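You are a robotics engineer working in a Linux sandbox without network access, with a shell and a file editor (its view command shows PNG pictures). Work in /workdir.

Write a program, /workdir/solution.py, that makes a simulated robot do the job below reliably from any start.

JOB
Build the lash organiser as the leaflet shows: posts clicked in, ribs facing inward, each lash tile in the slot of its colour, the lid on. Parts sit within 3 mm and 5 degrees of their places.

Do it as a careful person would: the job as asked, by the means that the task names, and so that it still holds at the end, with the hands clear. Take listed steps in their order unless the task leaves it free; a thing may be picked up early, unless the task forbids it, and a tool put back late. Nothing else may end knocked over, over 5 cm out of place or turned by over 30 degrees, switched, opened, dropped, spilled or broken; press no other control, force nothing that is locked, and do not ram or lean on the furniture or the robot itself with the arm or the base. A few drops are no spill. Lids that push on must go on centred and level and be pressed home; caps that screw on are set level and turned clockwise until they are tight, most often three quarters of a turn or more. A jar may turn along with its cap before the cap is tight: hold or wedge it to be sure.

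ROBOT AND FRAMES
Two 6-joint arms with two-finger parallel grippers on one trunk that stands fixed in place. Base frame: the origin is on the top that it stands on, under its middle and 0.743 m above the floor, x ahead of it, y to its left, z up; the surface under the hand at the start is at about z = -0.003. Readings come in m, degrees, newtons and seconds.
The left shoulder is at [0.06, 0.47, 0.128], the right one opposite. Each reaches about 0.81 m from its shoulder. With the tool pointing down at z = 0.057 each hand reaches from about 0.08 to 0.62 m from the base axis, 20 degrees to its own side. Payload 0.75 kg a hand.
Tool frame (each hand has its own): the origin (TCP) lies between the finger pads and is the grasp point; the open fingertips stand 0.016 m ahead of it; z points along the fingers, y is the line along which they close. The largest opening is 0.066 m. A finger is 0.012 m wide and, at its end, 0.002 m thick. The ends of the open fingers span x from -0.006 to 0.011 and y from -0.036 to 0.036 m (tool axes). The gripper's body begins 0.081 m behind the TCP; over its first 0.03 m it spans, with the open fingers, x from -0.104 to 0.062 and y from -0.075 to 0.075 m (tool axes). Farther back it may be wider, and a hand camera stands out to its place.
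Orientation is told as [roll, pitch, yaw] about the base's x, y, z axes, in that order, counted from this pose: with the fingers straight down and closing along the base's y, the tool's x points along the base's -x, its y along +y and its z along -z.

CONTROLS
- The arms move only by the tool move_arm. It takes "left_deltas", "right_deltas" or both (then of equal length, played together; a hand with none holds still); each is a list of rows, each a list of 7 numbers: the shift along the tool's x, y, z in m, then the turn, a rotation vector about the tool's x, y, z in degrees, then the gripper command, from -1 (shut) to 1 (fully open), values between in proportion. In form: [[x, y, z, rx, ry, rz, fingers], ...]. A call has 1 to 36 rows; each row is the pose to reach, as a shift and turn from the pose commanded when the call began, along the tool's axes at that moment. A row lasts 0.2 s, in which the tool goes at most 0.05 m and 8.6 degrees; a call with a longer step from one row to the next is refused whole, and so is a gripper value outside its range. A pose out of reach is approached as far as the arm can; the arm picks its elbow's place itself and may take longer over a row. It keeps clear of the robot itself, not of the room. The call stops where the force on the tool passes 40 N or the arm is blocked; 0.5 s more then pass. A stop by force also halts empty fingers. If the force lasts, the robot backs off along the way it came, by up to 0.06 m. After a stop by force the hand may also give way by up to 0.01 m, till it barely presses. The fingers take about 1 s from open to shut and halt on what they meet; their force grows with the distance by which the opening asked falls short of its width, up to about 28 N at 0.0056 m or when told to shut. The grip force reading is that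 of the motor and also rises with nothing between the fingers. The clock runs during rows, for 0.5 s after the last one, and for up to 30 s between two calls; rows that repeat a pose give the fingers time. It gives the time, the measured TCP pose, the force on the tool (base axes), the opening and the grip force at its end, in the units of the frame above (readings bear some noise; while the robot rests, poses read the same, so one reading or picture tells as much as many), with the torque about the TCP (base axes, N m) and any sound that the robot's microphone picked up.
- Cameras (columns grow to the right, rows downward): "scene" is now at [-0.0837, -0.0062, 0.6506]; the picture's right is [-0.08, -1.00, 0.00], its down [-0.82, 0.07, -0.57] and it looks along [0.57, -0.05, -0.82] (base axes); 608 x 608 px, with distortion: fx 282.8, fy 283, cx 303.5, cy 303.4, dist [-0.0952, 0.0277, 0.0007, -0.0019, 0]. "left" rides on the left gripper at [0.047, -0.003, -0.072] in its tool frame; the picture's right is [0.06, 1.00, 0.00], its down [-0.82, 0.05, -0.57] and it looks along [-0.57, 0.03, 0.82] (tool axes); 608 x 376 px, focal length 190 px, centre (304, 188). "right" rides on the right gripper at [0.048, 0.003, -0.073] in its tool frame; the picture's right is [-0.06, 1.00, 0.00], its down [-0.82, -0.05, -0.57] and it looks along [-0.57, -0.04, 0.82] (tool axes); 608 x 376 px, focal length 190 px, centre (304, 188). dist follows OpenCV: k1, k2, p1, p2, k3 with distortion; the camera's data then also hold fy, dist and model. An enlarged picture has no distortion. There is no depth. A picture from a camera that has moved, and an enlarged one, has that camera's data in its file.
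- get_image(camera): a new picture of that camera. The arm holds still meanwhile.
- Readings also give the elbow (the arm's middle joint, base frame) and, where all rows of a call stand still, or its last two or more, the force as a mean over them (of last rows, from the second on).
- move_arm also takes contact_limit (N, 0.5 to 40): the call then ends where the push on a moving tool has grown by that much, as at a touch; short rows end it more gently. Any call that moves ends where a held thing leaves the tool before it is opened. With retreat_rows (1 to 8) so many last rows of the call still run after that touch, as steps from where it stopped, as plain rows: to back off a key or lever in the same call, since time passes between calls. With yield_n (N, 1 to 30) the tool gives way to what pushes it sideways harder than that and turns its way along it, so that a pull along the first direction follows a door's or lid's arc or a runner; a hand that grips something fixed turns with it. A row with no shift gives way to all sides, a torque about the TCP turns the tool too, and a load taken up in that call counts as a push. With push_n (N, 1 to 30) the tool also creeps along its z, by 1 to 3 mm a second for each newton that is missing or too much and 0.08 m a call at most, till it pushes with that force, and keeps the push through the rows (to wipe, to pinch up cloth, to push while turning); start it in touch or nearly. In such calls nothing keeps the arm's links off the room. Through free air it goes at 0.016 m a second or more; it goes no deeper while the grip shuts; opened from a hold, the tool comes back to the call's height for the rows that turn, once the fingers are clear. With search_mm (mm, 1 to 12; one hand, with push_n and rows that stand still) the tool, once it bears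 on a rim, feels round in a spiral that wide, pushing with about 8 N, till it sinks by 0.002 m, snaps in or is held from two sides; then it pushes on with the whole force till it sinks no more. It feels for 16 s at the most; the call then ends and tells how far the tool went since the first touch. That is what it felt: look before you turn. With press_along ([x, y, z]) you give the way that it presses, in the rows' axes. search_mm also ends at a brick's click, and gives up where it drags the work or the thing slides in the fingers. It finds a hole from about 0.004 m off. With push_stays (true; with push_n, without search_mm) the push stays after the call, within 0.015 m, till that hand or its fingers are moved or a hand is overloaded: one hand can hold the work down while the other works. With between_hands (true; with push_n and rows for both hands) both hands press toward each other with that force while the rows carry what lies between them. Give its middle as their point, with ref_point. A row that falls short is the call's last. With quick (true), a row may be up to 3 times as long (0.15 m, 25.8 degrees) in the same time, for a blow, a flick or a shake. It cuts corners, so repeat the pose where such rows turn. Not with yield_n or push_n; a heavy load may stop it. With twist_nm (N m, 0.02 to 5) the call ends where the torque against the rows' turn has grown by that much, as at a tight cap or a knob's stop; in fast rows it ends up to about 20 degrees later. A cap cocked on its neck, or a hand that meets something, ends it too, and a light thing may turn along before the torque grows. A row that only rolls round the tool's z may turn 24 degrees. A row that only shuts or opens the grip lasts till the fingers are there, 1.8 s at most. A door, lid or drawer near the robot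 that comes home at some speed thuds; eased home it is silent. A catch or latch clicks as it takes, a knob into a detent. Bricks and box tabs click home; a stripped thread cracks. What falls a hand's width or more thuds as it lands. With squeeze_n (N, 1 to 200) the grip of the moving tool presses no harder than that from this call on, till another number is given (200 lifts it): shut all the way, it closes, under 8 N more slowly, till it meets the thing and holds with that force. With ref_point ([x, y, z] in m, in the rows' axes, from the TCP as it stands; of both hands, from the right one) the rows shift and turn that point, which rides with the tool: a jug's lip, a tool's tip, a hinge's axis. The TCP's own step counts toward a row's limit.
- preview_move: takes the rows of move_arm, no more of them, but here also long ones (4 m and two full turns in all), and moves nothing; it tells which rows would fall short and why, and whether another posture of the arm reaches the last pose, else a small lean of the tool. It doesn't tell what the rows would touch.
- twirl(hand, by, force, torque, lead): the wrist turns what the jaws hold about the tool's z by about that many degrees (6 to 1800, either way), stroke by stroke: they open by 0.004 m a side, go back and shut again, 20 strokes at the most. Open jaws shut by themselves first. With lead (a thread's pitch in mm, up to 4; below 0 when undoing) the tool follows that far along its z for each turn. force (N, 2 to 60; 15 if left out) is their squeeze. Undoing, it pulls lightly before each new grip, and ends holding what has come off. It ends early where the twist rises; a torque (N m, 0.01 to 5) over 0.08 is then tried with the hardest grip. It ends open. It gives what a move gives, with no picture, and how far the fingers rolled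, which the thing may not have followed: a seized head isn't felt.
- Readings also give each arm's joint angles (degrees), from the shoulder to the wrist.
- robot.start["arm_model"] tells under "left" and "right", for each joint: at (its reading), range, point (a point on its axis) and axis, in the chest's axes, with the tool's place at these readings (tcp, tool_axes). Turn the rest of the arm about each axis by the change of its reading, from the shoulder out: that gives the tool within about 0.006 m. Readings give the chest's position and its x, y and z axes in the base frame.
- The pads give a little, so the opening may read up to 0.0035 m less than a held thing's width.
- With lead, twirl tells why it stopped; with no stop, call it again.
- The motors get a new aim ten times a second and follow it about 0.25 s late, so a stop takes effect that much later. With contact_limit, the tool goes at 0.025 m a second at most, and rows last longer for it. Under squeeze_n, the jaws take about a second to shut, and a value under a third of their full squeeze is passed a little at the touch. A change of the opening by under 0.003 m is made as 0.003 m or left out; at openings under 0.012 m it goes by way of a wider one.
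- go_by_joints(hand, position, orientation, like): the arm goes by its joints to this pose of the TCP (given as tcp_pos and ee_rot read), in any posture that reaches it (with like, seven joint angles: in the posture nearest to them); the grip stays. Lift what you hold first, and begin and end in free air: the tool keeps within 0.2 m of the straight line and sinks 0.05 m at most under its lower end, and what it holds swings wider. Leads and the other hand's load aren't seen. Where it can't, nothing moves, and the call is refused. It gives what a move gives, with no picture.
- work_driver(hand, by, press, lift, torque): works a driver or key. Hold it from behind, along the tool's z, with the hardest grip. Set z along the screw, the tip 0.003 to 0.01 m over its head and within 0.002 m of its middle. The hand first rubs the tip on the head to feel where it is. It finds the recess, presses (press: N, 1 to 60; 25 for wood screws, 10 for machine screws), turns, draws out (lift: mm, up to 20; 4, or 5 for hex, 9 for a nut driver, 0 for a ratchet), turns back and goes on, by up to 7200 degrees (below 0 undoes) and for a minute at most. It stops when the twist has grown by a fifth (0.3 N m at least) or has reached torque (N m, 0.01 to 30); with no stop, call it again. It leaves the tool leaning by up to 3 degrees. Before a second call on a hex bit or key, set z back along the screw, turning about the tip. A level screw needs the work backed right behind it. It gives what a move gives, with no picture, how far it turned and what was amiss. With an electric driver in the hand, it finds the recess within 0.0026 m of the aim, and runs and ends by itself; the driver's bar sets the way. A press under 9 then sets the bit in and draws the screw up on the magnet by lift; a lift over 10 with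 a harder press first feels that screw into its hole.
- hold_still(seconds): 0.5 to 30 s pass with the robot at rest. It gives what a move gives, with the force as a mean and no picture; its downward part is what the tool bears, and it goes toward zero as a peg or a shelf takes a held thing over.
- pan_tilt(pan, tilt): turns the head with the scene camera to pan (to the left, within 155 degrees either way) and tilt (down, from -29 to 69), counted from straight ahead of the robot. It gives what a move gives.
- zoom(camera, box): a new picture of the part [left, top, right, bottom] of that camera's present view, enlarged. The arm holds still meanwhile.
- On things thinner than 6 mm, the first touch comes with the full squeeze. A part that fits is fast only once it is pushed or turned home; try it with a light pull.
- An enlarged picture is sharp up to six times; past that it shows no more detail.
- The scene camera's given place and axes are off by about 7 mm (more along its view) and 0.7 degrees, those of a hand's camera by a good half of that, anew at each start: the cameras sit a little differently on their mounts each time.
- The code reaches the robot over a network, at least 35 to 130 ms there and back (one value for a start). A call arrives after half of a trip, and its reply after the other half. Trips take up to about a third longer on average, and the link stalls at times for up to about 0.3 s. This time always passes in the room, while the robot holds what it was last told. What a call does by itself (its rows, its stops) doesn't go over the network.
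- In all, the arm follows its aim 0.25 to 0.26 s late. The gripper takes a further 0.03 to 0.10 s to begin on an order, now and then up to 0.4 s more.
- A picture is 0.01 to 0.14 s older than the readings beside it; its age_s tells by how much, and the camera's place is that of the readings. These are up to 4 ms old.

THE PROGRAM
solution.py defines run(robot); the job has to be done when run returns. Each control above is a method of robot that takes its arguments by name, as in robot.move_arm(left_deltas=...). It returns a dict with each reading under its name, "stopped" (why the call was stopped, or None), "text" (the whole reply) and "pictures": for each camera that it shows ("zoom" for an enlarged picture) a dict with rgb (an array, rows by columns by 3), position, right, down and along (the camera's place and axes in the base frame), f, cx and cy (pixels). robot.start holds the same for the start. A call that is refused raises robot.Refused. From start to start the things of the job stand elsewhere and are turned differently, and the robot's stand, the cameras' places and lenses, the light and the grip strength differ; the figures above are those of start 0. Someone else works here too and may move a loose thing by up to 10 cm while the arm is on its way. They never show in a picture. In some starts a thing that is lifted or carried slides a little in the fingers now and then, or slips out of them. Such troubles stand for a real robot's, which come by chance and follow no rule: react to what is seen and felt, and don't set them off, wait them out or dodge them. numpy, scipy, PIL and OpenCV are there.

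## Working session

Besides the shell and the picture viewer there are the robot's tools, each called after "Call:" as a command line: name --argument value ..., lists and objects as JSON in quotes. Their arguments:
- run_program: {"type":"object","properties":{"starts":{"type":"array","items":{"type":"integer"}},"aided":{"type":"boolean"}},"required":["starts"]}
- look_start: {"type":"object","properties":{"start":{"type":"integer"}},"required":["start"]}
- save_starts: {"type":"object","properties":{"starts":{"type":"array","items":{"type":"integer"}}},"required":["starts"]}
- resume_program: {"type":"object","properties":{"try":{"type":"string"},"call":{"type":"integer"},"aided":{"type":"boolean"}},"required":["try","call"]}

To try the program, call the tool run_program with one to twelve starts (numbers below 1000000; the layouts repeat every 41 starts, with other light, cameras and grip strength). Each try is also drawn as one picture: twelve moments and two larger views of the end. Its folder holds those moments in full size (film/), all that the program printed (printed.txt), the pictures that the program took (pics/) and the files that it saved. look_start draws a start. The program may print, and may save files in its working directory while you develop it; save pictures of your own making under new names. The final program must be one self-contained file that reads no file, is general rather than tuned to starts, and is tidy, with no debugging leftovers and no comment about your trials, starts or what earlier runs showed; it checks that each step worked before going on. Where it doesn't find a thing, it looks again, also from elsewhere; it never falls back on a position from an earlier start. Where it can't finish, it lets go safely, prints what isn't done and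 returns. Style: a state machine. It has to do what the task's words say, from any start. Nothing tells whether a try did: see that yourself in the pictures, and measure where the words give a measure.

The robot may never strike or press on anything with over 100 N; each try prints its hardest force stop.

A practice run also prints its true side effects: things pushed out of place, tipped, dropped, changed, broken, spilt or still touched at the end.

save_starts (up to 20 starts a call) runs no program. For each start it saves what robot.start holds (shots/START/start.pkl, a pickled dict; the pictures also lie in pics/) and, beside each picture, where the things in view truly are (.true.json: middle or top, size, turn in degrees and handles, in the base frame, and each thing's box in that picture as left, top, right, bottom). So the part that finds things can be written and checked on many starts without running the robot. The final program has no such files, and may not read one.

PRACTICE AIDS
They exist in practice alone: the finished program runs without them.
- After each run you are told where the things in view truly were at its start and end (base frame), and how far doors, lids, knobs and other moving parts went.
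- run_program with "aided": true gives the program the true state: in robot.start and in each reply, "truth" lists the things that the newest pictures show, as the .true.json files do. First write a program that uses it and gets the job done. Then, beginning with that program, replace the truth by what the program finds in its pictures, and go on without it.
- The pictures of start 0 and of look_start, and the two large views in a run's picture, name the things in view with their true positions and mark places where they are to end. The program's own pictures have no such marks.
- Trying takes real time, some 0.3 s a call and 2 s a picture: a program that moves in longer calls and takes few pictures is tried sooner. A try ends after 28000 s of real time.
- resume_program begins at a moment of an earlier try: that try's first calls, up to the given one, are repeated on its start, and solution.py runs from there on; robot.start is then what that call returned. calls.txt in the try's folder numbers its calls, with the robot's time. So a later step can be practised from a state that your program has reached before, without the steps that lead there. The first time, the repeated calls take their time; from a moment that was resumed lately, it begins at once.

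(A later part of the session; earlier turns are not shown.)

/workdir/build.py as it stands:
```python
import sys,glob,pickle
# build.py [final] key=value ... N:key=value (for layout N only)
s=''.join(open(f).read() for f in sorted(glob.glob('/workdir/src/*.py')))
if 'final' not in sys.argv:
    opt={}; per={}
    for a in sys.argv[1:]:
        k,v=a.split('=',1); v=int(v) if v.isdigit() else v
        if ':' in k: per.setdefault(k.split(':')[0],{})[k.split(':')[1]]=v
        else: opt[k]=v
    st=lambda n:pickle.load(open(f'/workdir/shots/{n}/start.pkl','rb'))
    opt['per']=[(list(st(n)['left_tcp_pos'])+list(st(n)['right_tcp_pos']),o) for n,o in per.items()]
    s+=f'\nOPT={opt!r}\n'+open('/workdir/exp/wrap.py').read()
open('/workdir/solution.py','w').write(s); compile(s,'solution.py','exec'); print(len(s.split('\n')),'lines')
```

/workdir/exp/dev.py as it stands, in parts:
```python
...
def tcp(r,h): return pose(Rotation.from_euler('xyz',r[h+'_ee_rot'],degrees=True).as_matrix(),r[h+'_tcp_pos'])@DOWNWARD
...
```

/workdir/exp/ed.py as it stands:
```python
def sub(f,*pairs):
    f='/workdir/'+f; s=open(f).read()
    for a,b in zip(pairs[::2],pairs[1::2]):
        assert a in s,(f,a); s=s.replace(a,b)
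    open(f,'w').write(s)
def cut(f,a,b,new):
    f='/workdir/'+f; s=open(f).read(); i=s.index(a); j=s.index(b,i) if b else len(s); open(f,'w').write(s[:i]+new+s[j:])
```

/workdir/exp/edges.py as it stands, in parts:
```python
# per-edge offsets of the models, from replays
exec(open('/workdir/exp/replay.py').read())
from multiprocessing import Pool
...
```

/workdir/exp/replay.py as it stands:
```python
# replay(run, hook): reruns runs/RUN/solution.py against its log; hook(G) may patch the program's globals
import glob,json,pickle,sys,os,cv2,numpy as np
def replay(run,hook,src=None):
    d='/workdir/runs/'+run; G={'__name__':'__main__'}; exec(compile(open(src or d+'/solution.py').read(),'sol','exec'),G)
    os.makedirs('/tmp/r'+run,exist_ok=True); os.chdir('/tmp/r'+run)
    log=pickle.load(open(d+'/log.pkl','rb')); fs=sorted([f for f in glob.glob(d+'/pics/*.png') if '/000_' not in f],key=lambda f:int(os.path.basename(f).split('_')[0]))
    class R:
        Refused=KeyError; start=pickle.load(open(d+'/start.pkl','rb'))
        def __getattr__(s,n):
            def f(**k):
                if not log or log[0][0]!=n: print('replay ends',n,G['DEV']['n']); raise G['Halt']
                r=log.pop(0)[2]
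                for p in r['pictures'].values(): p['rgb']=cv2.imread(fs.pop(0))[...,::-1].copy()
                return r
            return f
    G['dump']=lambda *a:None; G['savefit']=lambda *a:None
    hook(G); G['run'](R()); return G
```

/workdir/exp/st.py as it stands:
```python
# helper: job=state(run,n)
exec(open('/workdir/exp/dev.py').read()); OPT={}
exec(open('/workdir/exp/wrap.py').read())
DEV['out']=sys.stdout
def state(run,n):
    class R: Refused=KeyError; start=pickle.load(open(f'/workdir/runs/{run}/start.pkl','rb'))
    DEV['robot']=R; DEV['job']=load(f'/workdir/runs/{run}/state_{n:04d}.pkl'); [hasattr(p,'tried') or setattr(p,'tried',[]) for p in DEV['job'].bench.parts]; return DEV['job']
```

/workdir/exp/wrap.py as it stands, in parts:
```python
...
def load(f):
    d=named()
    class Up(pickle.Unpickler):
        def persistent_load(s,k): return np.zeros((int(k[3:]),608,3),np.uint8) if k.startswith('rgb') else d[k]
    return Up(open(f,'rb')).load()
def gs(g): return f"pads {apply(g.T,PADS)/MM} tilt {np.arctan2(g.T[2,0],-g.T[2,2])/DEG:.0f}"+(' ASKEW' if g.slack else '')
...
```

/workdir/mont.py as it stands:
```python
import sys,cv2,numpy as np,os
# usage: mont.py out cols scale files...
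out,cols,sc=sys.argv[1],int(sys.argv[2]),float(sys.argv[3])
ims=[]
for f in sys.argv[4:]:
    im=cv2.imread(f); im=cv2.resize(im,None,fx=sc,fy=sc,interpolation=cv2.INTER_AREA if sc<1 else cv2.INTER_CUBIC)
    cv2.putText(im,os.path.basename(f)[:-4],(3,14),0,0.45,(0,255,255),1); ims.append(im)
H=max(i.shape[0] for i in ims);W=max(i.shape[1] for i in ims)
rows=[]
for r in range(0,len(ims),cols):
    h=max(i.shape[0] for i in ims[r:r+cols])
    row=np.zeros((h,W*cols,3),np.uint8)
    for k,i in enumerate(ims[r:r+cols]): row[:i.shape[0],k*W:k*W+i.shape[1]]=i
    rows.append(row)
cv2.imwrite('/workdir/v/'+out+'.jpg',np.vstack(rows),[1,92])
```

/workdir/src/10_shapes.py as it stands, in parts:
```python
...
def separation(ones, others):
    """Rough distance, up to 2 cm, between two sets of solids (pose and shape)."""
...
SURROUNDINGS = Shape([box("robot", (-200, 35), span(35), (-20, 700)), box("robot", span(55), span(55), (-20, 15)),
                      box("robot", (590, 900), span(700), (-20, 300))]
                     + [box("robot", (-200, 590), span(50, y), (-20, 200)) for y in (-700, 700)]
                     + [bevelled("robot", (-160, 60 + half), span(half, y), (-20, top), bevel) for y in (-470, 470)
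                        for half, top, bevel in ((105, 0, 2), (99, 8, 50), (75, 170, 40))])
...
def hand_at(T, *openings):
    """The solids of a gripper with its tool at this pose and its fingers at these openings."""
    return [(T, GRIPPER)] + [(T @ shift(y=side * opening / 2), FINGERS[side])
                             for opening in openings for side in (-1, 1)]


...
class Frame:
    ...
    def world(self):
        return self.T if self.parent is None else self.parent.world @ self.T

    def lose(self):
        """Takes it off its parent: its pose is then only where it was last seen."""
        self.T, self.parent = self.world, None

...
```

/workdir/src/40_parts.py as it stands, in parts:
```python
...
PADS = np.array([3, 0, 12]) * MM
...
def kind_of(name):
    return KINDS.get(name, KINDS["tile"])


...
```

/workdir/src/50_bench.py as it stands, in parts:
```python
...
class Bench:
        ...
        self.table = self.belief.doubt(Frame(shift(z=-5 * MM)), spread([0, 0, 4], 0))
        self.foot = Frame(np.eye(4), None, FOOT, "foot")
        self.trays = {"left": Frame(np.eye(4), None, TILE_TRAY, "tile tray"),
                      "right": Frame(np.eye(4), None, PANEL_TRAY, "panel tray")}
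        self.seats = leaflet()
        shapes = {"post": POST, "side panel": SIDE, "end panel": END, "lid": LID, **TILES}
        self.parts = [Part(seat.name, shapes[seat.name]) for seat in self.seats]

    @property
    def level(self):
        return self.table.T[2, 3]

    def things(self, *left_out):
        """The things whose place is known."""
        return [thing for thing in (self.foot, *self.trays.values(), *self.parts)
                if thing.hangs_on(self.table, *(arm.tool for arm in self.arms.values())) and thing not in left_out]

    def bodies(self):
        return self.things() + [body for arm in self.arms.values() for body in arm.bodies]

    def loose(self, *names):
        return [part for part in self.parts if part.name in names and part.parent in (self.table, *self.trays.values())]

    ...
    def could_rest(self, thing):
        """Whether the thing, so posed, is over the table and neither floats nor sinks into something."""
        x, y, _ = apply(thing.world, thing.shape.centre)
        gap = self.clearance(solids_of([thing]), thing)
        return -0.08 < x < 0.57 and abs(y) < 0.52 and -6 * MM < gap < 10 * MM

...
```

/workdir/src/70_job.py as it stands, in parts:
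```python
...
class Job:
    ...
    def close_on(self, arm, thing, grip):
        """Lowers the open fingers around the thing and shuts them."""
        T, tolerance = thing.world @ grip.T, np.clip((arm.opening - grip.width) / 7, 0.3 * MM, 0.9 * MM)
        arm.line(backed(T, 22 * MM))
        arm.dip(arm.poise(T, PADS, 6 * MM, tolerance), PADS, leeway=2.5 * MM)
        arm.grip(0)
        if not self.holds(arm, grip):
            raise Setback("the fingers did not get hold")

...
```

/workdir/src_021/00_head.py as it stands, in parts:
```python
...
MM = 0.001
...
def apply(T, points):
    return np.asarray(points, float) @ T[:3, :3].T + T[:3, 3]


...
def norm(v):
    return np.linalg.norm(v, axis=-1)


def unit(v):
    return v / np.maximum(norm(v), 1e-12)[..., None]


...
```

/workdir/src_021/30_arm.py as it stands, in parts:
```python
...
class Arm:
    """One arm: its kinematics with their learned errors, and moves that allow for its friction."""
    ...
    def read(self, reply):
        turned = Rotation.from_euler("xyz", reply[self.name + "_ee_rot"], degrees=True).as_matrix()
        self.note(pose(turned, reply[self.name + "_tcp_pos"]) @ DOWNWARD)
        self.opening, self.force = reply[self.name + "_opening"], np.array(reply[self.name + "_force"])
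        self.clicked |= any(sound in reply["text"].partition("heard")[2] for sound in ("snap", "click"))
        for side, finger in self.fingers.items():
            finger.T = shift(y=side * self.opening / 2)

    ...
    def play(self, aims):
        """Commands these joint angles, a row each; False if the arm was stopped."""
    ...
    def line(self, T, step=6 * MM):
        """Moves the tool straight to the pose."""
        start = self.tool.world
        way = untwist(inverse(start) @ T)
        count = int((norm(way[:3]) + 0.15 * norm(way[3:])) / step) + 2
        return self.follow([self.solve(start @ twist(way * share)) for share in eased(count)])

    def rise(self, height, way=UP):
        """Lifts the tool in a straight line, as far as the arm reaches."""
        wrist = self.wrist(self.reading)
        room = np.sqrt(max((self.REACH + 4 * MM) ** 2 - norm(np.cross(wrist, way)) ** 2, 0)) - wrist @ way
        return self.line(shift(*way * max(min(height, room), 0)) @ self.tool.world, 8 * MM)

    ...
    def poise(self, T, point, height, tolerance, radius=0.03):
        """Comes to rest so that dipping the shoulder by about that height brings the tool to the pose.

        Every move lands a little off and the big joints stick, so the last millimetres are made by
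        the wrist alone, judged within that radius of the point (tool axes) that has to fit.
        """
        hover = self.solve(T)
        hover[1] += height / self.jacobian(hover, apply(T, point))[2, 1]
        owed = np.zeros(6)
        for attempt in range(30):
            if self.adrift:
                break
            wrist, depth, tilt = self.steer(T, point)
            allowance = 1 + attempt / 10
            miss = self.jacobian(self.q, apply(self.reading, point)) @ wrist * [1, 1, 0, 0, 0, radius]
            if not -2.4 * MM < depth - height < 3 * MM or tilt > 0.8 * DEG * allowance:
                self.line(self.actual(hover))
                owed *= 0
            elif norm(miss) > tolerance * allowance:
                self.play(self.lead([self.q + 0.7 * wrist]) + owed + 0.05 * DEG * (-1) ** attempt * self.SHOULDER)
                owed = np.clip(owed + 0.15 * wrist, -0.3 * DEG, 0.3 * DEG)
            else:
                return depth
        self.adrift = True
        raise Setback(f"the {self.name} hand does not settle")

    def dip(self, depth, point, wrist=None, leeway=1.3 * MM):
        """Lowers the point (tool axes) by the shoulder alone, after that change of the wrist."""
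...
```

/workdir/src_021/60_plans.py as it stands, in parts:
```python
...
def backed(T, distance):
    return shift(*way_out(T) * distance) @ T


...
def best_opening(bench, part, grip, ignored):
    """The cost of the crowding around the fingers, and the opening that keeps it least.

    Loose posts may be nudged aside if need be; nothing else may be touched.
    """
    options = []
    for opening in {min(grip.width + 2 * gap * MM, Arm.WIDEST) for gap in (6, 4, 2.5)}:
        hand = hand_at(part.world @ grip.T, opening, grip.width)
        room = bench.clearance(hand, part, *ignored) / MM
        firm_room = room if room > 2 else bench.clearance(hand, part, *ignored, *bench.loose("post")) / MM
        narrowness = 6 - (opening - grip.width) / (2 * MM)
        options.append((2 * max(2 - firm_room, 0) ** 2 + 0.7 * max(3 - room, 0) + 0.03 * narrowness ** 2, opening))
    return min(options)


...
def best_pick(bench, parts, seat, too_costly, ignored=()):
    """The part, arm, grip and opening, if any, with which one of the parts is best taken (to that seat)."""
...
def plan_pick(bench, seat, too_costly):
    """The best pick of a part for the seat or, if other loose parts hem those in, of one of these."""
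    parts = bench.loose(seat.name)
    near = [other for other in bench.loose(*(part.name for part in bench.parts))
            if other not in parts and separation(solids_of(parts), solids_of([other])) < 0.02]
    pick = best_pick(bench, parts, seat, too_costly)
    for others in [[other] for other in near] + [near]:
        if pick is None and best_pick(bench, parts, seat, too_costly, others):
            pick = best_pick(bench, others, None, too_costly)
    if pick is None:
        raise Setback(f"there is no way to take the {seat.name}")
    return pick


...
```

View /workdir/v/a.jpg

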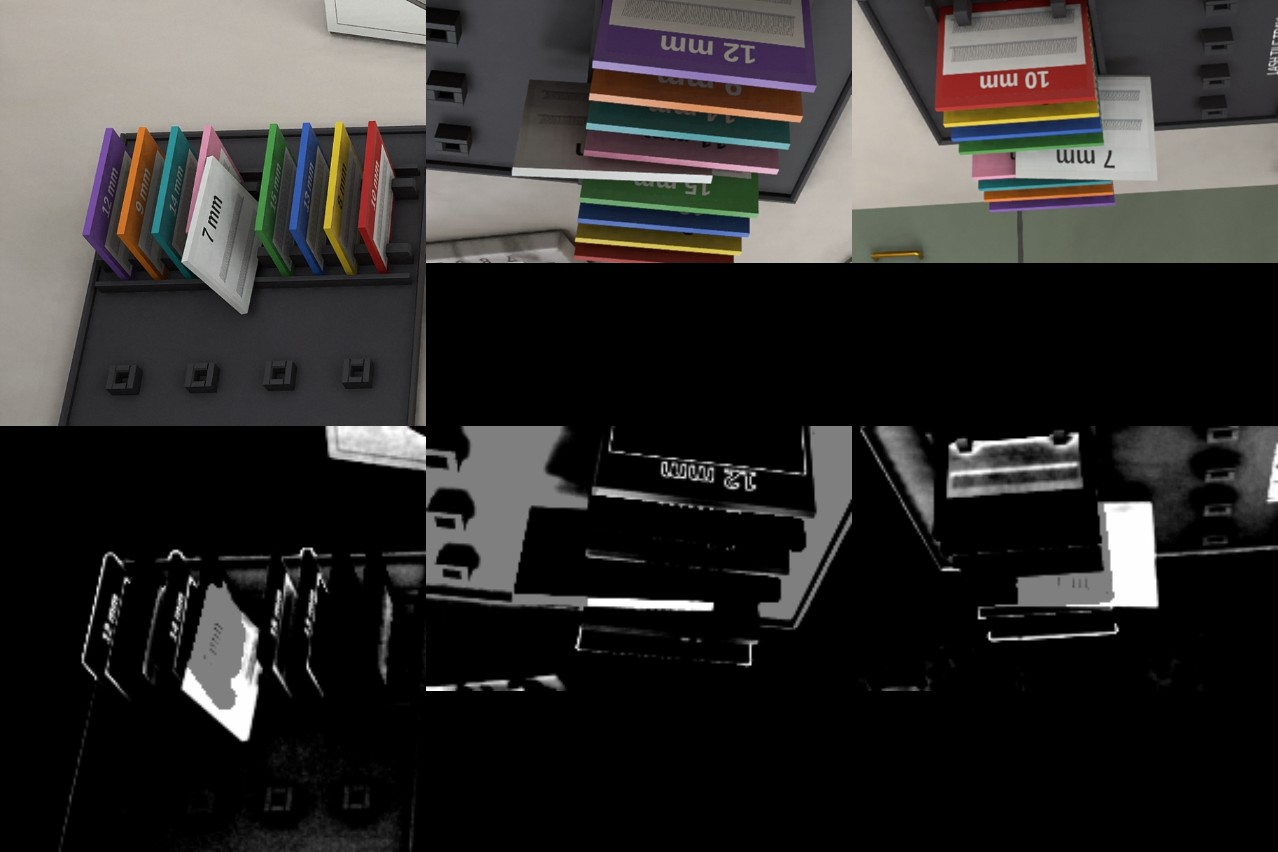

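```bash
cd /workdir && ./lg 021_start126 868 1060 'fit' | grep -E 'HUNT|SETB|STOP|pick|hand_over|set_down'; echo; ./lg 021_start127 0 330 'fit' | grep -E 'HUNT|SETB|STOP|pick|hand_over|set_down|poise calls [0-9][0-9]'; cat exp/pp.py exp/opt.py
```

```text
[868] HUNT pink tile True [0.3 0.2] [351.3 278.8 36.1] up [-0. 0.7 0.6] {'([0.3, 0.2, 0.0], 7.0, 53)'}
[868] pick green tile at [355.7 232.4 3.2] axis [0. -0. 1.] left pads [0. 0. 50.] tilt -20 open 10 q [-32. 21. 96. -13. 80. 145.]
[879] set_down 
[899] HUNT green tile True [0.0 0.1] [71.1 178.7 29.8] up [0. -0.0 1. ] {'([0.0, 0.1, 0.0], 89.0, 0)'}
[899] pick pink tile at [354.6 254.2 16.1] axis [-0.1 0.7 0.6] left pads [33. 3. 32.] tilt 45 open 66 q [-69. 18. 125. 56. 73. 85.]
[904] STOPPED stopped in row 9 (left hand): the force on the tool passed its limit at 46 N (the readings are from after the stop); the commanded pose is now the measured 
[904] SETBACK Setback('the left hand does not settle')
[923] HUNT pink tile True [0.3 0.2] [351.4 279.4 36.3] up [0. 0.8 0.6] {'([0.3, 0.2, 0.0], 7.0, 53)'}
[923] pick teal tile at [346.7 303.4 3.3] axis [-0.0 0.1 0.9] left pads [0. 0. 61.] tilt 0 open 17 q [-26. 0. 120. -6. 56. -30.]
[933] set_down 
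[951] HUNT teal tile True [0.4 0.3] [470.1 381.2 28.9 ] up [0. 0.0 1. ] {'([0.4, 0.3, 0.0], -91.0, 0)'}
[951] pick pink tile at [354.6 254.5 17.1] axis [-0.1 0.7 0.6 ] left pads [33. 3. 32.] tilt 45 open 66 q [-68. 17. 126. 56. 72. 84.]
[957] STOPPED stopped in row 11 (left hand): the force on the tool passed its limit at 43 N (the readings are from after the stop); the commanded pose is now the measured
[957] SETBACK Setback('the left hand does not settle')
[976] HUNT pink tile True [0.3 0.2] [350.8 284.6 21.1 ] up [-0. -1. -0.] {'([0.3, 0.2, 0.0], 7.0, 90)'}
[976] pick pink tile at [354.9 252.9 21.2 ] axis [-0.1 0.9 -0. ] left pads [-33. -3. 32.] tilt 0 open 66 q [-36. 5. 123. -0. 52. -43.]
[986] hand_over 
[1034] pick purple tile at [340.7 352.0 2.9] axis [0. -0.0 1. ] left pads [0. 0. 50.] tilt -10 open 17 q [-27. -6. 130. 8. 48. -38.]

[59] pick post at [29.3 218.5 5.6] axis [0.4 -0.9 0.0] right pads [0. 0. 42.] tilt -52 open 30 q [86. 46. 67. 29. 37. 134.]
[91] pick post at [90.5 132.7 5.8] axis [0.6 0.7 -0.0] left pads [0. 0. 14.] tilt 90 open 30 q [-83. 9. 122. -1. 49. 47.]
[103] hand_over 
[146] pick post at [210.5 331.1 11.8] axis [0.1 -0.9 -0.0] left pads [0. 0. 42.] tilt -52 open 23 q [-60. 19. 118. 13. 80. 14.]
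[178] pick post at [230.4 253.4 12.6] axis [-0.2 -0.9 -0.0] left pads [0. 0. 33.] tilt -52 open 23 q [-71. 24. 108. 20. 82. 26.]
[181] pick post at [214.5 197.7 13.1] axis [0.2 0.9 0.0] left pads [0. 0. 33.] tilt -60 open 23 q [-35. -1. 142. -47. 40. -72.]
[217] SETBACK Setback('the left hand does not settle')
[235] HUNT post True [0.2 0.2 ] [222.8 219.7 12.5] up [-1. 0.0 -0. ] {'([0.2, 0.2, 0.0], -7.0, 90)'}
[235] pick post at [216.3 196.1 12.5] axis [0.2 0.9 -0. ] left pads [0. 0. 14.] tilt 90 open 23 q [-58. 5. 127. -1. 49. 47.]
[248] hand_over 
[291] pick side panel at [326.7 -352.9 3.1] axis [-0.0 0. 1. ] right pads [10. 2.2 24. ] tilt -20 open 20 q [8. -2. 134. 27. 48. -102.]
[305] SETBACK Setback('the side panel has slipped out')
[321] HUNT side panel True [0.3 -0.3] [329.3 -353.5 24.4] up [0. 0.0 1. ] {'([0.3, -0.3, 0.0], -88.0, 0)', '([0.2, -0.3, 0.0], -88.0, 0)'}
[321] pick side panel at [283.2 -353.8 3.6 ] axis [-0.0 0. 1. ] right pads [10. 2.2 24. ] tilt -20 open 20 q [9. -9. 143. 28. 47. -101.]
# pp.py RUN:N ... plans the pick and the chain of handovers
exec(open('/workdir/exp/st.py').read())
def chain(b,seat,limit=60):
    t=time.time()
    try: part,arm,grip,op=plan_pick(b,seat,limit)
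    except Setback as e: return 'NO WAY'
    T=part.world@grip.T
    out=f"{part.name} {arm.name} {gs(grip)} w{grip.width/MM:.0f} crowd {best_opening(b,part,grip,())[0]:.1f} strain {pick_strain(arm,part,T):.1f} room {b.clearance(hand_at(T,op),part)/MM:.1f} low {(min(apply(A,s.outline)[:,2].min() for A,s in hand_at(T,op))-b.level)/MM:.1f}"
    for k in range(6):
        if part.name!=seat.name or grip.slack: break
        if best_way(b,arm,part,seat,grip)[1] is not None: break
        try: grip,_=plan_handover(b,arm,part,seat,grip)
        except Setback: out+=' NOHANDOVER'; break
        arm=arm.twin; out+=' > '+gs(grip)[5:]
    else: out+=' LOOP'
    return out+f' {time.time()-t:.1f}s'
if __name__=='__main__':
  for a in sys.argv[1:]:
    r,n=a.split(':'); j=state(r,int(n)); b=j.bench; seat=[s for s in b.seats if s.part is None][0]
    p=b.loose(seat.name)[0]; print(a,apply(p.world,p.shape.centre)/MM,b.level/MM,p.world[2,:3],'\n  ',chain(b,seat))
# opt.py RUN N : lists the grips for the next part
exec(open('/workdir/exp/st.py').read())
j=state(sys.argv[1],int(sys.argv[2])); b=j.bench; seat=[s for s in b.seats if s.part is None][0]
for part in b.loose(seat.name):
    part.kind=kind_of(part.name); print(part.name,apply(part.world,part.shape.centre)/MM,part.world[:3,2],'level',b.level/MM); L=[]
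    for arm in b.arms.values():
      for g in part.kind.grips+part.kind.spares:
        T=part.world@g.T; s=pick_strain(arm,part,T)
        if s<9:
            c,op=best_opening(b,part,g,()); h=hand_at(T,op)
            d=min([(separation(h,[(t.world,t.shape)]),t.name) for t in b.things(part)]+[(separation(h,[(np.eye(4),SURROUNDINGS)]),'surr')])
            L.append((s+c+g.cost,f"{arm.name} {gs(g)} q {np.round(arm.angles(T)/DEG)} strain {s:.1f} crowd {c:.1f} op {op/MM:.0f} {d[0]/MM:.1f} {d[1]} seat {best_way(b,arm,part,seat,g)[0]:.1f}"))
    for c,l in sorted(L)[:int(sys.argv[3]) if len(sys.argv)>3 else 6]: print('  ',l)
```

```bash
cd /workdir/v && cat > ../exp/ap.py <<'E'
# ap.py RUN:N : clearances along the approach of the planned pick
exec(open('/workdir/exp/st.py').read())
for a in sys.argv[1:]:
    r,n=a.split(':'); j=state(r,int(n)); b=j.bench; seat=[s for s in b.seats if s.part is None][0]
    part,arm,grip,op=plan_pick(b,seat,16+5*j.setbacks); T=part.world@grip.T; print(a,part.name,arm.name,gs(grip),op,'setbacks',j.setbacks,T[:3,2])
    for h in (0,10,22,40,68):
        hand=hand_at(backed(T,h*MM),op)
        print('  ',h,[ '%.1f %s'%min([(separation([s],[(t.world,t.shape)])/MM,t.name) for t in b.things(part)]+[(separation([s],[(np.eye(4),SURROUNDINGS)])/MM,'surr')]) for s in hand])
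E
python3 ../exp/ap.py 021_start126:899 021_start126:951 021_start127:181; cd ..; python3 mont.py a 3 0.8 runs/021_start126/fit_090[0-3]* runs/021_start126/fit_095[2-6]* runs/021_start127/fit_018[2-5]*
```

```text
021_start126:899 pink tile left pads [33.  3. 32.] tilt 45 0.066 setbacks 4 [ 0.65  0.53 -0.55]
   0 ['7.3 tile tray', '-1.4 teal tile', '-1.2 tile tray']
   10 ['12.2 tile tray', '4.4 teal tile', '-0.3 blue tile']
   22 ['18.2 tile tray', '11.1 teal tile', '-3.7 blue tile']
   40 ['20.0 blue tile', '20.0 blue tile', '-4.4 blue tile']
   68 ['20.0 blue tile', '20.0 blue tile', '-2.2 blue tile']
021_start126:951 pink tile left pads [33.  3. 32.] tilt 45 0.066 setbacks 6 [ 0.65  0.51 -0.57]
   0 ['8.2 tile tray', '20.0 blue tile', '-1.0 tile tray']
   10 ['12.8 tile tray', '20.0 blue tile', '-0.4 blue tile']
   22 ['19.2 tile tray', '20.0 blue tile', '-2.8 blue tile']
   40 ['20.0 blue tile', '20.0 blue tile', '-4.9 blue tile']
   68 ['20.0 blue tile', '20.0 blue tile', '-0.5 blue tile']
021_start127:181 post left pads [ 0.  0. 33.] tilt -60 0.023000000000000003 setbacks 0 [-0.15 -0.47 -0.87]
   0 ['16.5 pink tile', '3.0 tile tray', '4.8 tile tray']
   10 ['19.1 white tile', '7.5 tile tray', '9.9 tile tray']
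   22 ['20.0 blue tile', '15.1 tile tray', '19.5 tile tray']
   40 ['20.0 blue tile', '20.0 blue tile', '20.0 blue tile']
   68 ['20.0 blue tile', '20.0 blue tile', '20.0 blue tile']
```

View /workdir/v/a.jpg

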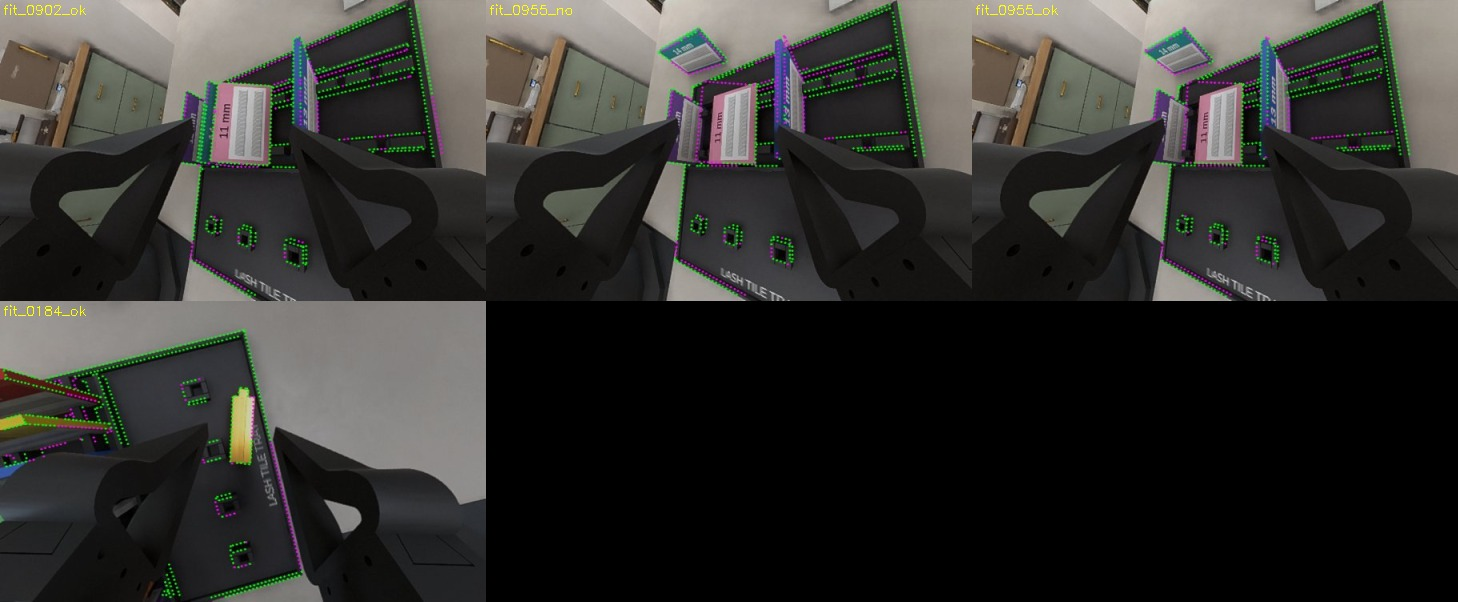

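```bash
cd /workdir/v && python3 - <<'E'
exec(open('/workdir/exp/st.py').read())
log=pickle.load(open('/workdir/runs/021_start127/log.pkl','rb'))
j=state('021_start127',181); b=j.bench; arm=b.arms['left']
for i in list(range(183,196))+[205,216,217,218]:
    n,k,r=log[i]
    if 'time' in r:
        T=tcp(r,'left'); F=np.array(r['left_force']); M=np.array(r['left_torque'])
        lever=np.cross(F,M)/(F@F)
        print(i+1,r['time'],r['left_tcp_pos'],r['left_joint angles'],F,M,'lever(tool)',np.round(T[:3,:3].T@lever/MM),'Fdir',np.round(T[:3,:3].T@unit(F),2))
E
ls ../runs/021_start127/film
```

```text
186 351.7 [0.2285, 0.2424, 0.0599] [34.8, -7.8, 0.0, 138.9, 37.8, 47.9, 77.2] [-0.2 -0.9 -2.7] [-0.02 -0.1   0.09] lever(tool) [ 7. 43.  3.] Fdir [-0.16 -0.04  0.99]
187 353.3 [0.228, 0.2425, 0.0412] [35.0, -4.9, 0.0, 140.4, 40.1, 44.3, 74.0] [ 1.6 -0.2  5.4] [ 0.07  0.07 -0.05] lever(tool) [-6. 16. -8.] Fdir [ 0.38 -0.29 -0.88]
188 354.7 [0.2299, 0.2383, 0.0349] [35.0, -3.5, 0.0, 141.2, 43.9, 41.9, 69.4] [ 0.4  9.  28.9] [ 0.18  0.72 -0.28] lever(tool) [ 3. 26.  2.] Fdir [ 0.22  0.06 -0.97]
189 356.0 [0.2297, 0.238, 0.035] [35.1, -3.7, 0.0, 141.5, 44.2, 41.5, 69.1] [-2.9  9.4 23.8] [ 0.03  0.39 -0.14] lever(tool) [ 4. 15.  4.] Fdir [ 0.19  0.2  -0.96]
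190 357.4 [0.2298, 0.2378, 0.035] [35.1, -3.7, 0.0, 141.5, 44.3, 41.5, 69.5] [-2.4  8.2 25.4] [ 0.11  0.52 -0.15] lever(tool) [ 3. 20.  4.] Fdir [ 0.24  0.15 -0.96]
191 358.8 [0.2296, 0.2378, 0.0349] [35.1, -3.7, 0.0, 141.5, 44.4, 41.5, 69.2] [-5.3  9.5 25.9] [ 0.13  0.58 -0.14] lever(tool) [ 2. 21.  6.] Fdir [ 0.24  0.26 -0.94]
192 360.1 [0.2298, 0.2376, 0.0349] [35.1, -3.7, 0.0, 141.5, 44.5, 41.4, 69.2] [ 0.2  7.  25.6] [ 0.12  0.59 -0.22] lever(tool) [ 4. 24.  2.] Fdir [ 0.25  0.04 -0.97]
193 361.5 [0.2299, 0.2374, 0.0349] [35.1, -3.7, 0.0, 141.5, 44.6, 41.3, 69.2] [ 0.5  6.4 25.1] [ 0.05  0.6  -0.22] lever(tool) [ 7. 24.  2.] Fdir [ 0.27  0.03 -0.96]
194 362.9 [0.2298, 0.2373, 0.0349] [35.2, -3.7, 0.0, 141.5, 44.7, 41.3, 69.3] [-2.8  7.2 24.2] [ 0.09  0.55 -0.1 ] lever(tool) [ 3. 21.  5.] Fdir [ 0.27  0.16 -0.95]
195 364.2 [0.2296, 0.2372, 0.0348] [35.2, -3.7, 0.0, 141.5, 44.7, 41.3, 69.2] [-0.9  4.9 21.3] [ 0.05  0.48 -0.08] lever(tool) [ 5. 21.  3.] Fdir [ 0.31  0.07 -0.95]
196 365.6 [0.2298, 0.237, 0.0348] [35.3, -3.7, 0.0, 141.5, 44.5, 41.1, 69.5] [-0.5  6.3 25.7] [ 0.09  0.61 -0.16] lever(tool) [ 5. 23.  3.] Fdir [ 0.28  0.06 -0.96]
206 379.4 [0.2298, 0.2359, 0.0349] [35.4, -3.6, 0.0, 141.4, 44.8, 41.0, 68.9] [-0.1  3.8 22.6] [ 0.07  0.49 -0.04] lever(tool) [ 5. 21.  2.] Fdir [ 0.35  0.01 -0.94]
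217 394.4 [0.23, 0.2357, 0.0349] [35.4, -3.6, 0.0, 141.4, 44.9, 41.1, 69.4] [-3.4  1.3 15.4] [-0.18  0.39 -0.01] lever(tool) [15. 19. 12.] Fdir [ 0.48  0.18 -0.86]
218 397.0 [0.2309, 0.2369, 0.103] [35.5, -14.0, 0.0, 135.3, 34.5, 53.5, 84.5] [ 1.   0.7 -6.2] [-0.1  -0.12  0.05] lever(tool) [-6. 22. -3.] Fdir [-0.61 -0.06  0.79]
219 399.6 [0.2288, 0.237, 0.2421] [35.5, -22.3, 0.0, 114.5, 27.9, 78.9, 100.5] [-0.8  0.  -5.5] [-0.11 -0.04 -0.06] lever(tool) [-12.  13.  -8.] Fdir [-0.43  0.18  0.88]
00_0s.png
01_60s.png
02_114s.png
03_163s.png
04_264s.png
05_408s.png
06_627s.png
07_817s.png
08_1011s.png
09_1188s.png
10_1469s.png
11_1781s.png
```

```bash
cd /workdir/v && cat > /tmp/r.py <<'E'
exec(open('/workdir/exp/replay.py').read())
def hook(G):
    A=G['Arm']; play=A.play
    G['P']=lambda *a:None
    def f(s,aims):
        r=play(s,aims); n=G['DEV']['n']; j=G['DEV']['job']
        if 185<=n<=192 or n==216:
            T=j.part.world@j.grip.T; print(n,np.round((G['apply'](G['inverse'](T)@s.tool.world,G['PADS'])-G['PADS'])*1000,1),np.round(G['apply'](s.tool.world,G['PADS'])*1000,1),np.round(G['apply'](T,G['PADS'])*1000,1),s.opening)
        if n>217: raise G['Halt']
        return r
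    A.play=f
replay('021_start127',hook)
E
python3 /tmp/r.py
```

```text
186 [ 18.1  -1.  -37.6] [225.9 230.3  53.7] [221.7 222.8  12.9] 0.023
187 [  6.2  -1.2 -22.5] [225.7 230.7  34.6] [221.7 222.8  12.9] 0.023
188 [  5.1  -4.7 -15.6] [228.1 226.6  28.3] [221.7 222.8  12.9] 0.0242
189 [  5.4  -4.6 -15.5] [227.9 226.3  28.5] [221.7 222.8  12.9] 0.0238
190 [  5.6  -4.8 -15.4] [228.1 226.1  28.5] [221.7 222.8  12.9] 0.0238
191 [  5.6  -4.6 -15.3] [227.9 226.1  28.4] [221.7 222.8  12.9] 0.0234
192 [  5.7  -4.9 -15.3] [228.1 225.9  28.4] [221.7 222.8  12.9] 0.0238
216 [  7.1  -5.7 -14.1] [228.4 223.9  28.3] [221.7 222.8  12.9] 0.023
pick: the left hand does not settle
seated 3 calls 218 real 16
```

```bash
cd /workdir/v && python3 - <<'E'
import glob,pickle,re,numpy as np,os
out=[]
for d in sorted(glob.glob('/workdir/runs/02[01]_*')):
    if not os.path.exists(d+'/log.pkl') or d.endswith('128'): continue
    log=pickle.load(open(d+'/log.pkl','rb')); txt=open(d+'/dev.txt').read()
    for m in re.finditer(r'\[(\d+)\] +poise calls (\d+)',txt):
        n,c=int(m[1]),int(m[2]); f=[]
        for name,k,r in log[n-c-1:n]:
            if name=='move_arm': f.append(r[list(k)[0].split('_')[0]+'_force'][2])
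        out.append((max(f),os.path.basename(d),n,c,f))
out.sort(key=lambda x:-x[0]); print(len(out))
for o in out[:14]: print(o[:4],o[4][:14])
E
```

```text
898
(5.7, '020_start92', 94, 2) [4.0, 5.7, -2.7]
(5.7, '021_start125', 646, 3) [4.5, 5.7, 1.1, -0.8]
(5.6, '020_start90', 343, 2) [3.1, 5.6, -3.3]
(5.6, '020_start96', 190, 1) [3.6, 5.6]
(5.6, '021_start130', 664, 2) [3.4, 5.6, -1.2]
(5.4, '020_start51', 618, 1) [4.0, 5.4]
(5.4, '020_start90', 653, 1) [4.4, 5.4]
(5.4, '020_start92', 241, 1) [5.4, 4.3]
(5.4, '020_start94', 199, 1) [3.2, 5.4]
(5.4, '020_start96', 238, 1) [5.4, 5.2]
(5.4, '021_start125', 419, 1) [5.2, 5.4]
(5.4, '021_start95', 602, 2) [5.0, 5.4, -1.3]
(5.4, '021_start95', 640, 2) [3.7, 5.4, -1.4]
(5.3, '020_start90', 192, 2) [5.3, 3.6, -4.8]
```

```bash
cd /workdir && python3 - <<'E'
exec(open('exp/ed.py').read())
sub('src/30_arm.py','''        owed = np.zeros(6)
        for attempt in range(30):
            if self.adrift:
                break
''','''        owed, bumps = np.zeros(6), 0
        for attempt in range(30):
            if self.force[2] > 13:
                bumps += 1
                self.rise(10 * MM)
            if self.adrift or bumps > 1:
                break
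''')
sub('src/70_job.py','''        T, tolerance = thing.world @ grip.T, np.clip((arm.opening - grip.width) / 7, 0.3 * MM, 0.9 * MM)
        arm.line(backed(T, 22 * MM))
        arm.dip(arm.poise(T, PADS, 6 * MM, tolerance), PADS, leeway=2.5 * MM)
''','''        T, gap = thing.world @ grip.T, (arm.opening - grip.width) / 2
        arm.line(backed(T, 22 * MM))
        depth = arm.poise(T, PADS, np.clip(gap + MM, 4 * MM, 6 * MM), np.clip(gap / 3.5, 0.3 * MM, 0.9 * MM))
        arm.dip(depth, PADS, leeway=2.5 * MM)
''')
sub('src/60_plans.py','''    options = []
    for opening in {min(grip.width + 2 * gap * MM, Arm.WIDEST) for gap in (6, 4, 2.5)}:
        hand = hand_at(part.world @ grip.T, opening, grip.width)
''','''    T, options = part.world @ grip.T, []
    for opening in {min(grip.width + 2 * gap * MM, Arm.WIDEST) for gap in (6, 4, 2.5)}:
        hand = hand_at(T, opening, grip.width) + hand_at(backed(T, 20 * MM), opening) + hand_at(backed(T, 40 * MM), opening)
''')
E
grep -h 'pick .*open 66' runs/02[01]_*/dev.txt runs/019_*/dev.txt | wc -l; cd v; python3 ../exp/pp.py 021_start126:868 021_start126:899 021_start126:951 021_start127:181
```

```text
5
021_start126:868 [351.37 278.86  36.18] -2.5793036438163317 [-0.    0.78  0.63] 
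   pink tile left pads [-19.8   3.   32. ] tilt 63 w64 crowd 43.3 strain 0.1 room -2.2 low 16.2 > [ 8.  0. 50.] tilt -20 1.0s
021_start126:899 [351.38 278.98  36.13] -2.587267245736327 [-0.    0.78  0.63] 
   pink tile left pads [-19.8   3.   32. ] tilt 63 w64 crowd 39.7 strain 0.1 room -2.2 low 16.2 > [ 8.  0. 50.] tilt -20 1.1s
021_start126:951 [351.48 279.94  36.36] -2.8496295169529424 [0.  0.8 0.6] 
   pink tile left pads [-19.8   3.   32. ] tilt 63 w64 crowd 44.3 strain 0.1 room -2.5 low 17.5 > [ 8.  0. 50.] tilt -20 1.0s
021_start127:181 [221.2  221.27  13.39] -2.8096663060947464 [-1.    0.02  0.01] 
   post left pads [ 0.  0. 33.] tilt -60 w18 crowd 0.4 strain 0.3 room 3.0 low 10.2 0.8s
```

```bash
cd /workdir/v && cat > ../exp/ppall.py <<'E'
exec(open('/workdir/exp/st.py').read())
import re
same=0
for d in sorted(glob.glob('/workdir/runs/02[01]_*'))[int(sys.argv[1])::2]:
    run=os.path.basename(d)
    if run.endswith('128'): continue
    txt=open(d+'/dev.txt').read()
    for m in re.finditer(r'\[(\d+)\] pick ([a-z ]+) at .*\] (left|right) (pads .*) open (\d+)',txt):
        try: j=state(run,int(m[1]))
        except Exception as e: print(run,e); break
        b=j.bench; seats=[s for s in b.seats if s.part is None]; name=seats[0].name; sh=b.arms[kind_of(name).hand].shoulder
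        seat=max((s for s in seats if s.name==name),key=lambda s:norm((b.foot.world@s.T)[:3,3]-sh))
        try: part,arm,grip,op=plan_pick(b,seat,16+5*j.setbacks); new=f'{part.name} {arm.name} {gs(grip)} {op/MM:.0f}'
        except Setback: new='NO WAY'
        old=f'{m[2]} {m[3]} {m[4]} {m[5]}'
        if new!=old: print(run,m[1],old,'=>',new,flush=True)
        else: same+=1
print('same',same)
E
(OMP_NUM_THREADS=1 python3 ../exp/ppall.py 0 > h0.txt 2>&1 &  OMP_NUM_THREADS=1 python3 ../exp/ppall.py 1 > h1.txt 2>&1; wait); cat h0.txt h1.txt | cut -c1-200
```

```text
020_start98 362 white tile left pads [ 0.  0. 50.] tilt -20 10 => white tile left pads [ 0.  0. 50.] tilt -10 13
same 256
020_start93 418 white tile left pads [ 0.  0. 50.] tilt -20 10 => white tile left pads [ 0.  0. 50.] tilt -10 13
020_start99 80 post right pads [ 0.  0. 42.] tilt -52 30 => post right pads [ 0.  0. 33.] tilt -44 23
021_start126 868 green tile left pads [ 0.  0. 50.] tilt -20 10 => NO WAY
021_start126 899 pink tile left pads [33.  3. 32.] tilt 45 66 => NO WAY
021_start126 923 teal tile left pads [ 0.  0. 61.] tilt 0 17 => NO WAY
021_start126 951 pink tile left pads [33.  3. 32.] tilt 45 66 => NO WAY
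same 217
```

```bash
cd /workdir && python3 - <<'E'
exec(open('exp/ed.py').read())
cut('src/60_plans.py','    near = [other for other in bench.loose(','    if pick is None:\n        raise','''    near = sorted((other for other in bench.loose(*(part.name for part in bench.parts)) if other not in parts),
                  key=lambda other: min(norm(other.centre - part.centre) for part in parts))[:6]
    pick = best_pick(bench, parts, seat, too_costly)
    for count, other in enumerate(near, 1):
        if pick is None and best_pick(bench, parts, seat, too_costly, near[:count]):
            pick = best_pick(bench, [other], None, too_costly) or best_pick(bench, near[:count], None, too_costly)
''')
sub('src/20_vision.py','''    def lose(self):''','''    @property
    def centre(self):
        return apply(self.world, self.shape.centre)

    def lose(self):''') if 'def lose' in open('src/20_vision.py').read() else sub('src/10_shapes.py','''    def lose(self):''','''    @property
    def centre(self):
        return apply(self.world, self.shape.centre)

    def lose(self):''')
sub('src/50_bench.py','x, y, _ = apply(thing.world, thing.shape.centre)','x, y, _ = thing.centre')
E
cd v; cat > ../exp/p1.py <<'E'
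exec(open('/workdir/exp/st.py').read())
for a in sys.argv[1:]:
    r,n=a.split(':'); j=state(r,int(n)); b=j.bench; seat=[s for s in b.seats if s.part is None][0]
    for lim in (21,16+5*j.setbacks):
        t=time.time()
        try: part,arm,grip,op=plan_pick(b,seat,lim); print(a,lim,part.name,arm.name,gs(grip),op,'%.0fs'%(time.time()-t))
        except Setback: print(a,lim,'NO WAY')
E
python3 ../exp/p1.py 021_start126:868 021_start126:899 021_start126:951; ../lg 021_start127 780 1100 fit | grep -E 'HUNT|SETB|STOP|pick|hand_over|set_down'
```

```text
021_start126:868 21 blue tile left pads [ 0.  0. 50.] tilt -20 0.013000000000000001 5s
021_start126:868 31 blue tile left pads [ 0.  0. 50.] tilt -20 0.013000000000000001 5s
021_start126:899 21 blue tile left pads [ 0.  0. 50.] tilt -20 0.017 3s
021_start126:899 36 blue tile left pads [ 0.  0. 50.] tilt -20 0.017 3s
021_start126:951 21 blue tile left pads [ 0.  0. 50.] tilt -20 0.017 3s
021_start126:951 46 blue tile left pads [ 0.  0. 50.] tilt -20 0.017 3s
[793] pick purple tile at [378.0 365.1 4.0] axis [0.0 -0. 1. ] left pads [0. 0. 50.] tilt -10 open 17 q [-21. -1. 124. 5. 48. -26.]
[834] pick blue tile at [383.3 221.5 4.4] axis [0. -0.0 1. ] left pads [0. 0. 50.] tilt -10 open 13 q [-35. 21. 93. -6. 74. 145.]
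[846] SETBACK Setback('the blue tile has slipped out')
[862] HUNT blue tile True [0.3 0.2] [383.8 233.5 43.4] up [0. 0.4 0.9] {'([0.3, 0.2, 0.0], 2.0, 25)'}
[862] SETBACK Setback('there is no way to take the blue tile')
[869] SETBACK Setback('there is no way to take the blue tile')
[874] SETBACK Setback('there is no way to take the blue tile')
[879] SETBACK Setback('there is no way to take the blue tile')
[884] pick blue tile at [384.3 220.4 14.2 ] axis [-0.0 0.4 0.9] left pads [3.7 -0. 60.3] tilt -20 open 17 q [-31. -3. 129. -19. 25. -21.]
[927] pick teal tile at [378.9 317.6 4.4] axis [0. -0. 1.] left pads [0. 0. 50.] tilt -10 open 17 q [-28. 2. 120. 7. 49. -34.]
[965] pick green tile at [381.4 247.3 4.1] axis [0. -0. 1.] left pads [0. 0. 50.] tilt -10 open 17 q [-38. 9. 111. 8. 53. -44.]
[978] SETBACK Setback('the green tile has slipped out')
[994] HUNT green tile True [0.3 0.2] [376.1 266. 22.6] up [0. 1. 0.] {'([0.3, 0.2, 0.0], -7.0, 90)'}
[994] pick green tile at [372.4 234.2 22.5] axis [0.1 0.9 0. ] left pads [-33. 3. 32.] tilt 0 open 66 q [-31. 18. 104. 0. 58. 156.]
[1008] hand_over 
[1052] pick lid at [419.7 -352.0 1.8] axis [0. -0.0 1. ] right pads [0. 0. 26.] tilt -20 open 26 q [27. 18. 105. -19. 66. 124.]
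```

```bash
cd /workdir && python3 build.py calls=1900 real=1
```

```text
2084 lines
```

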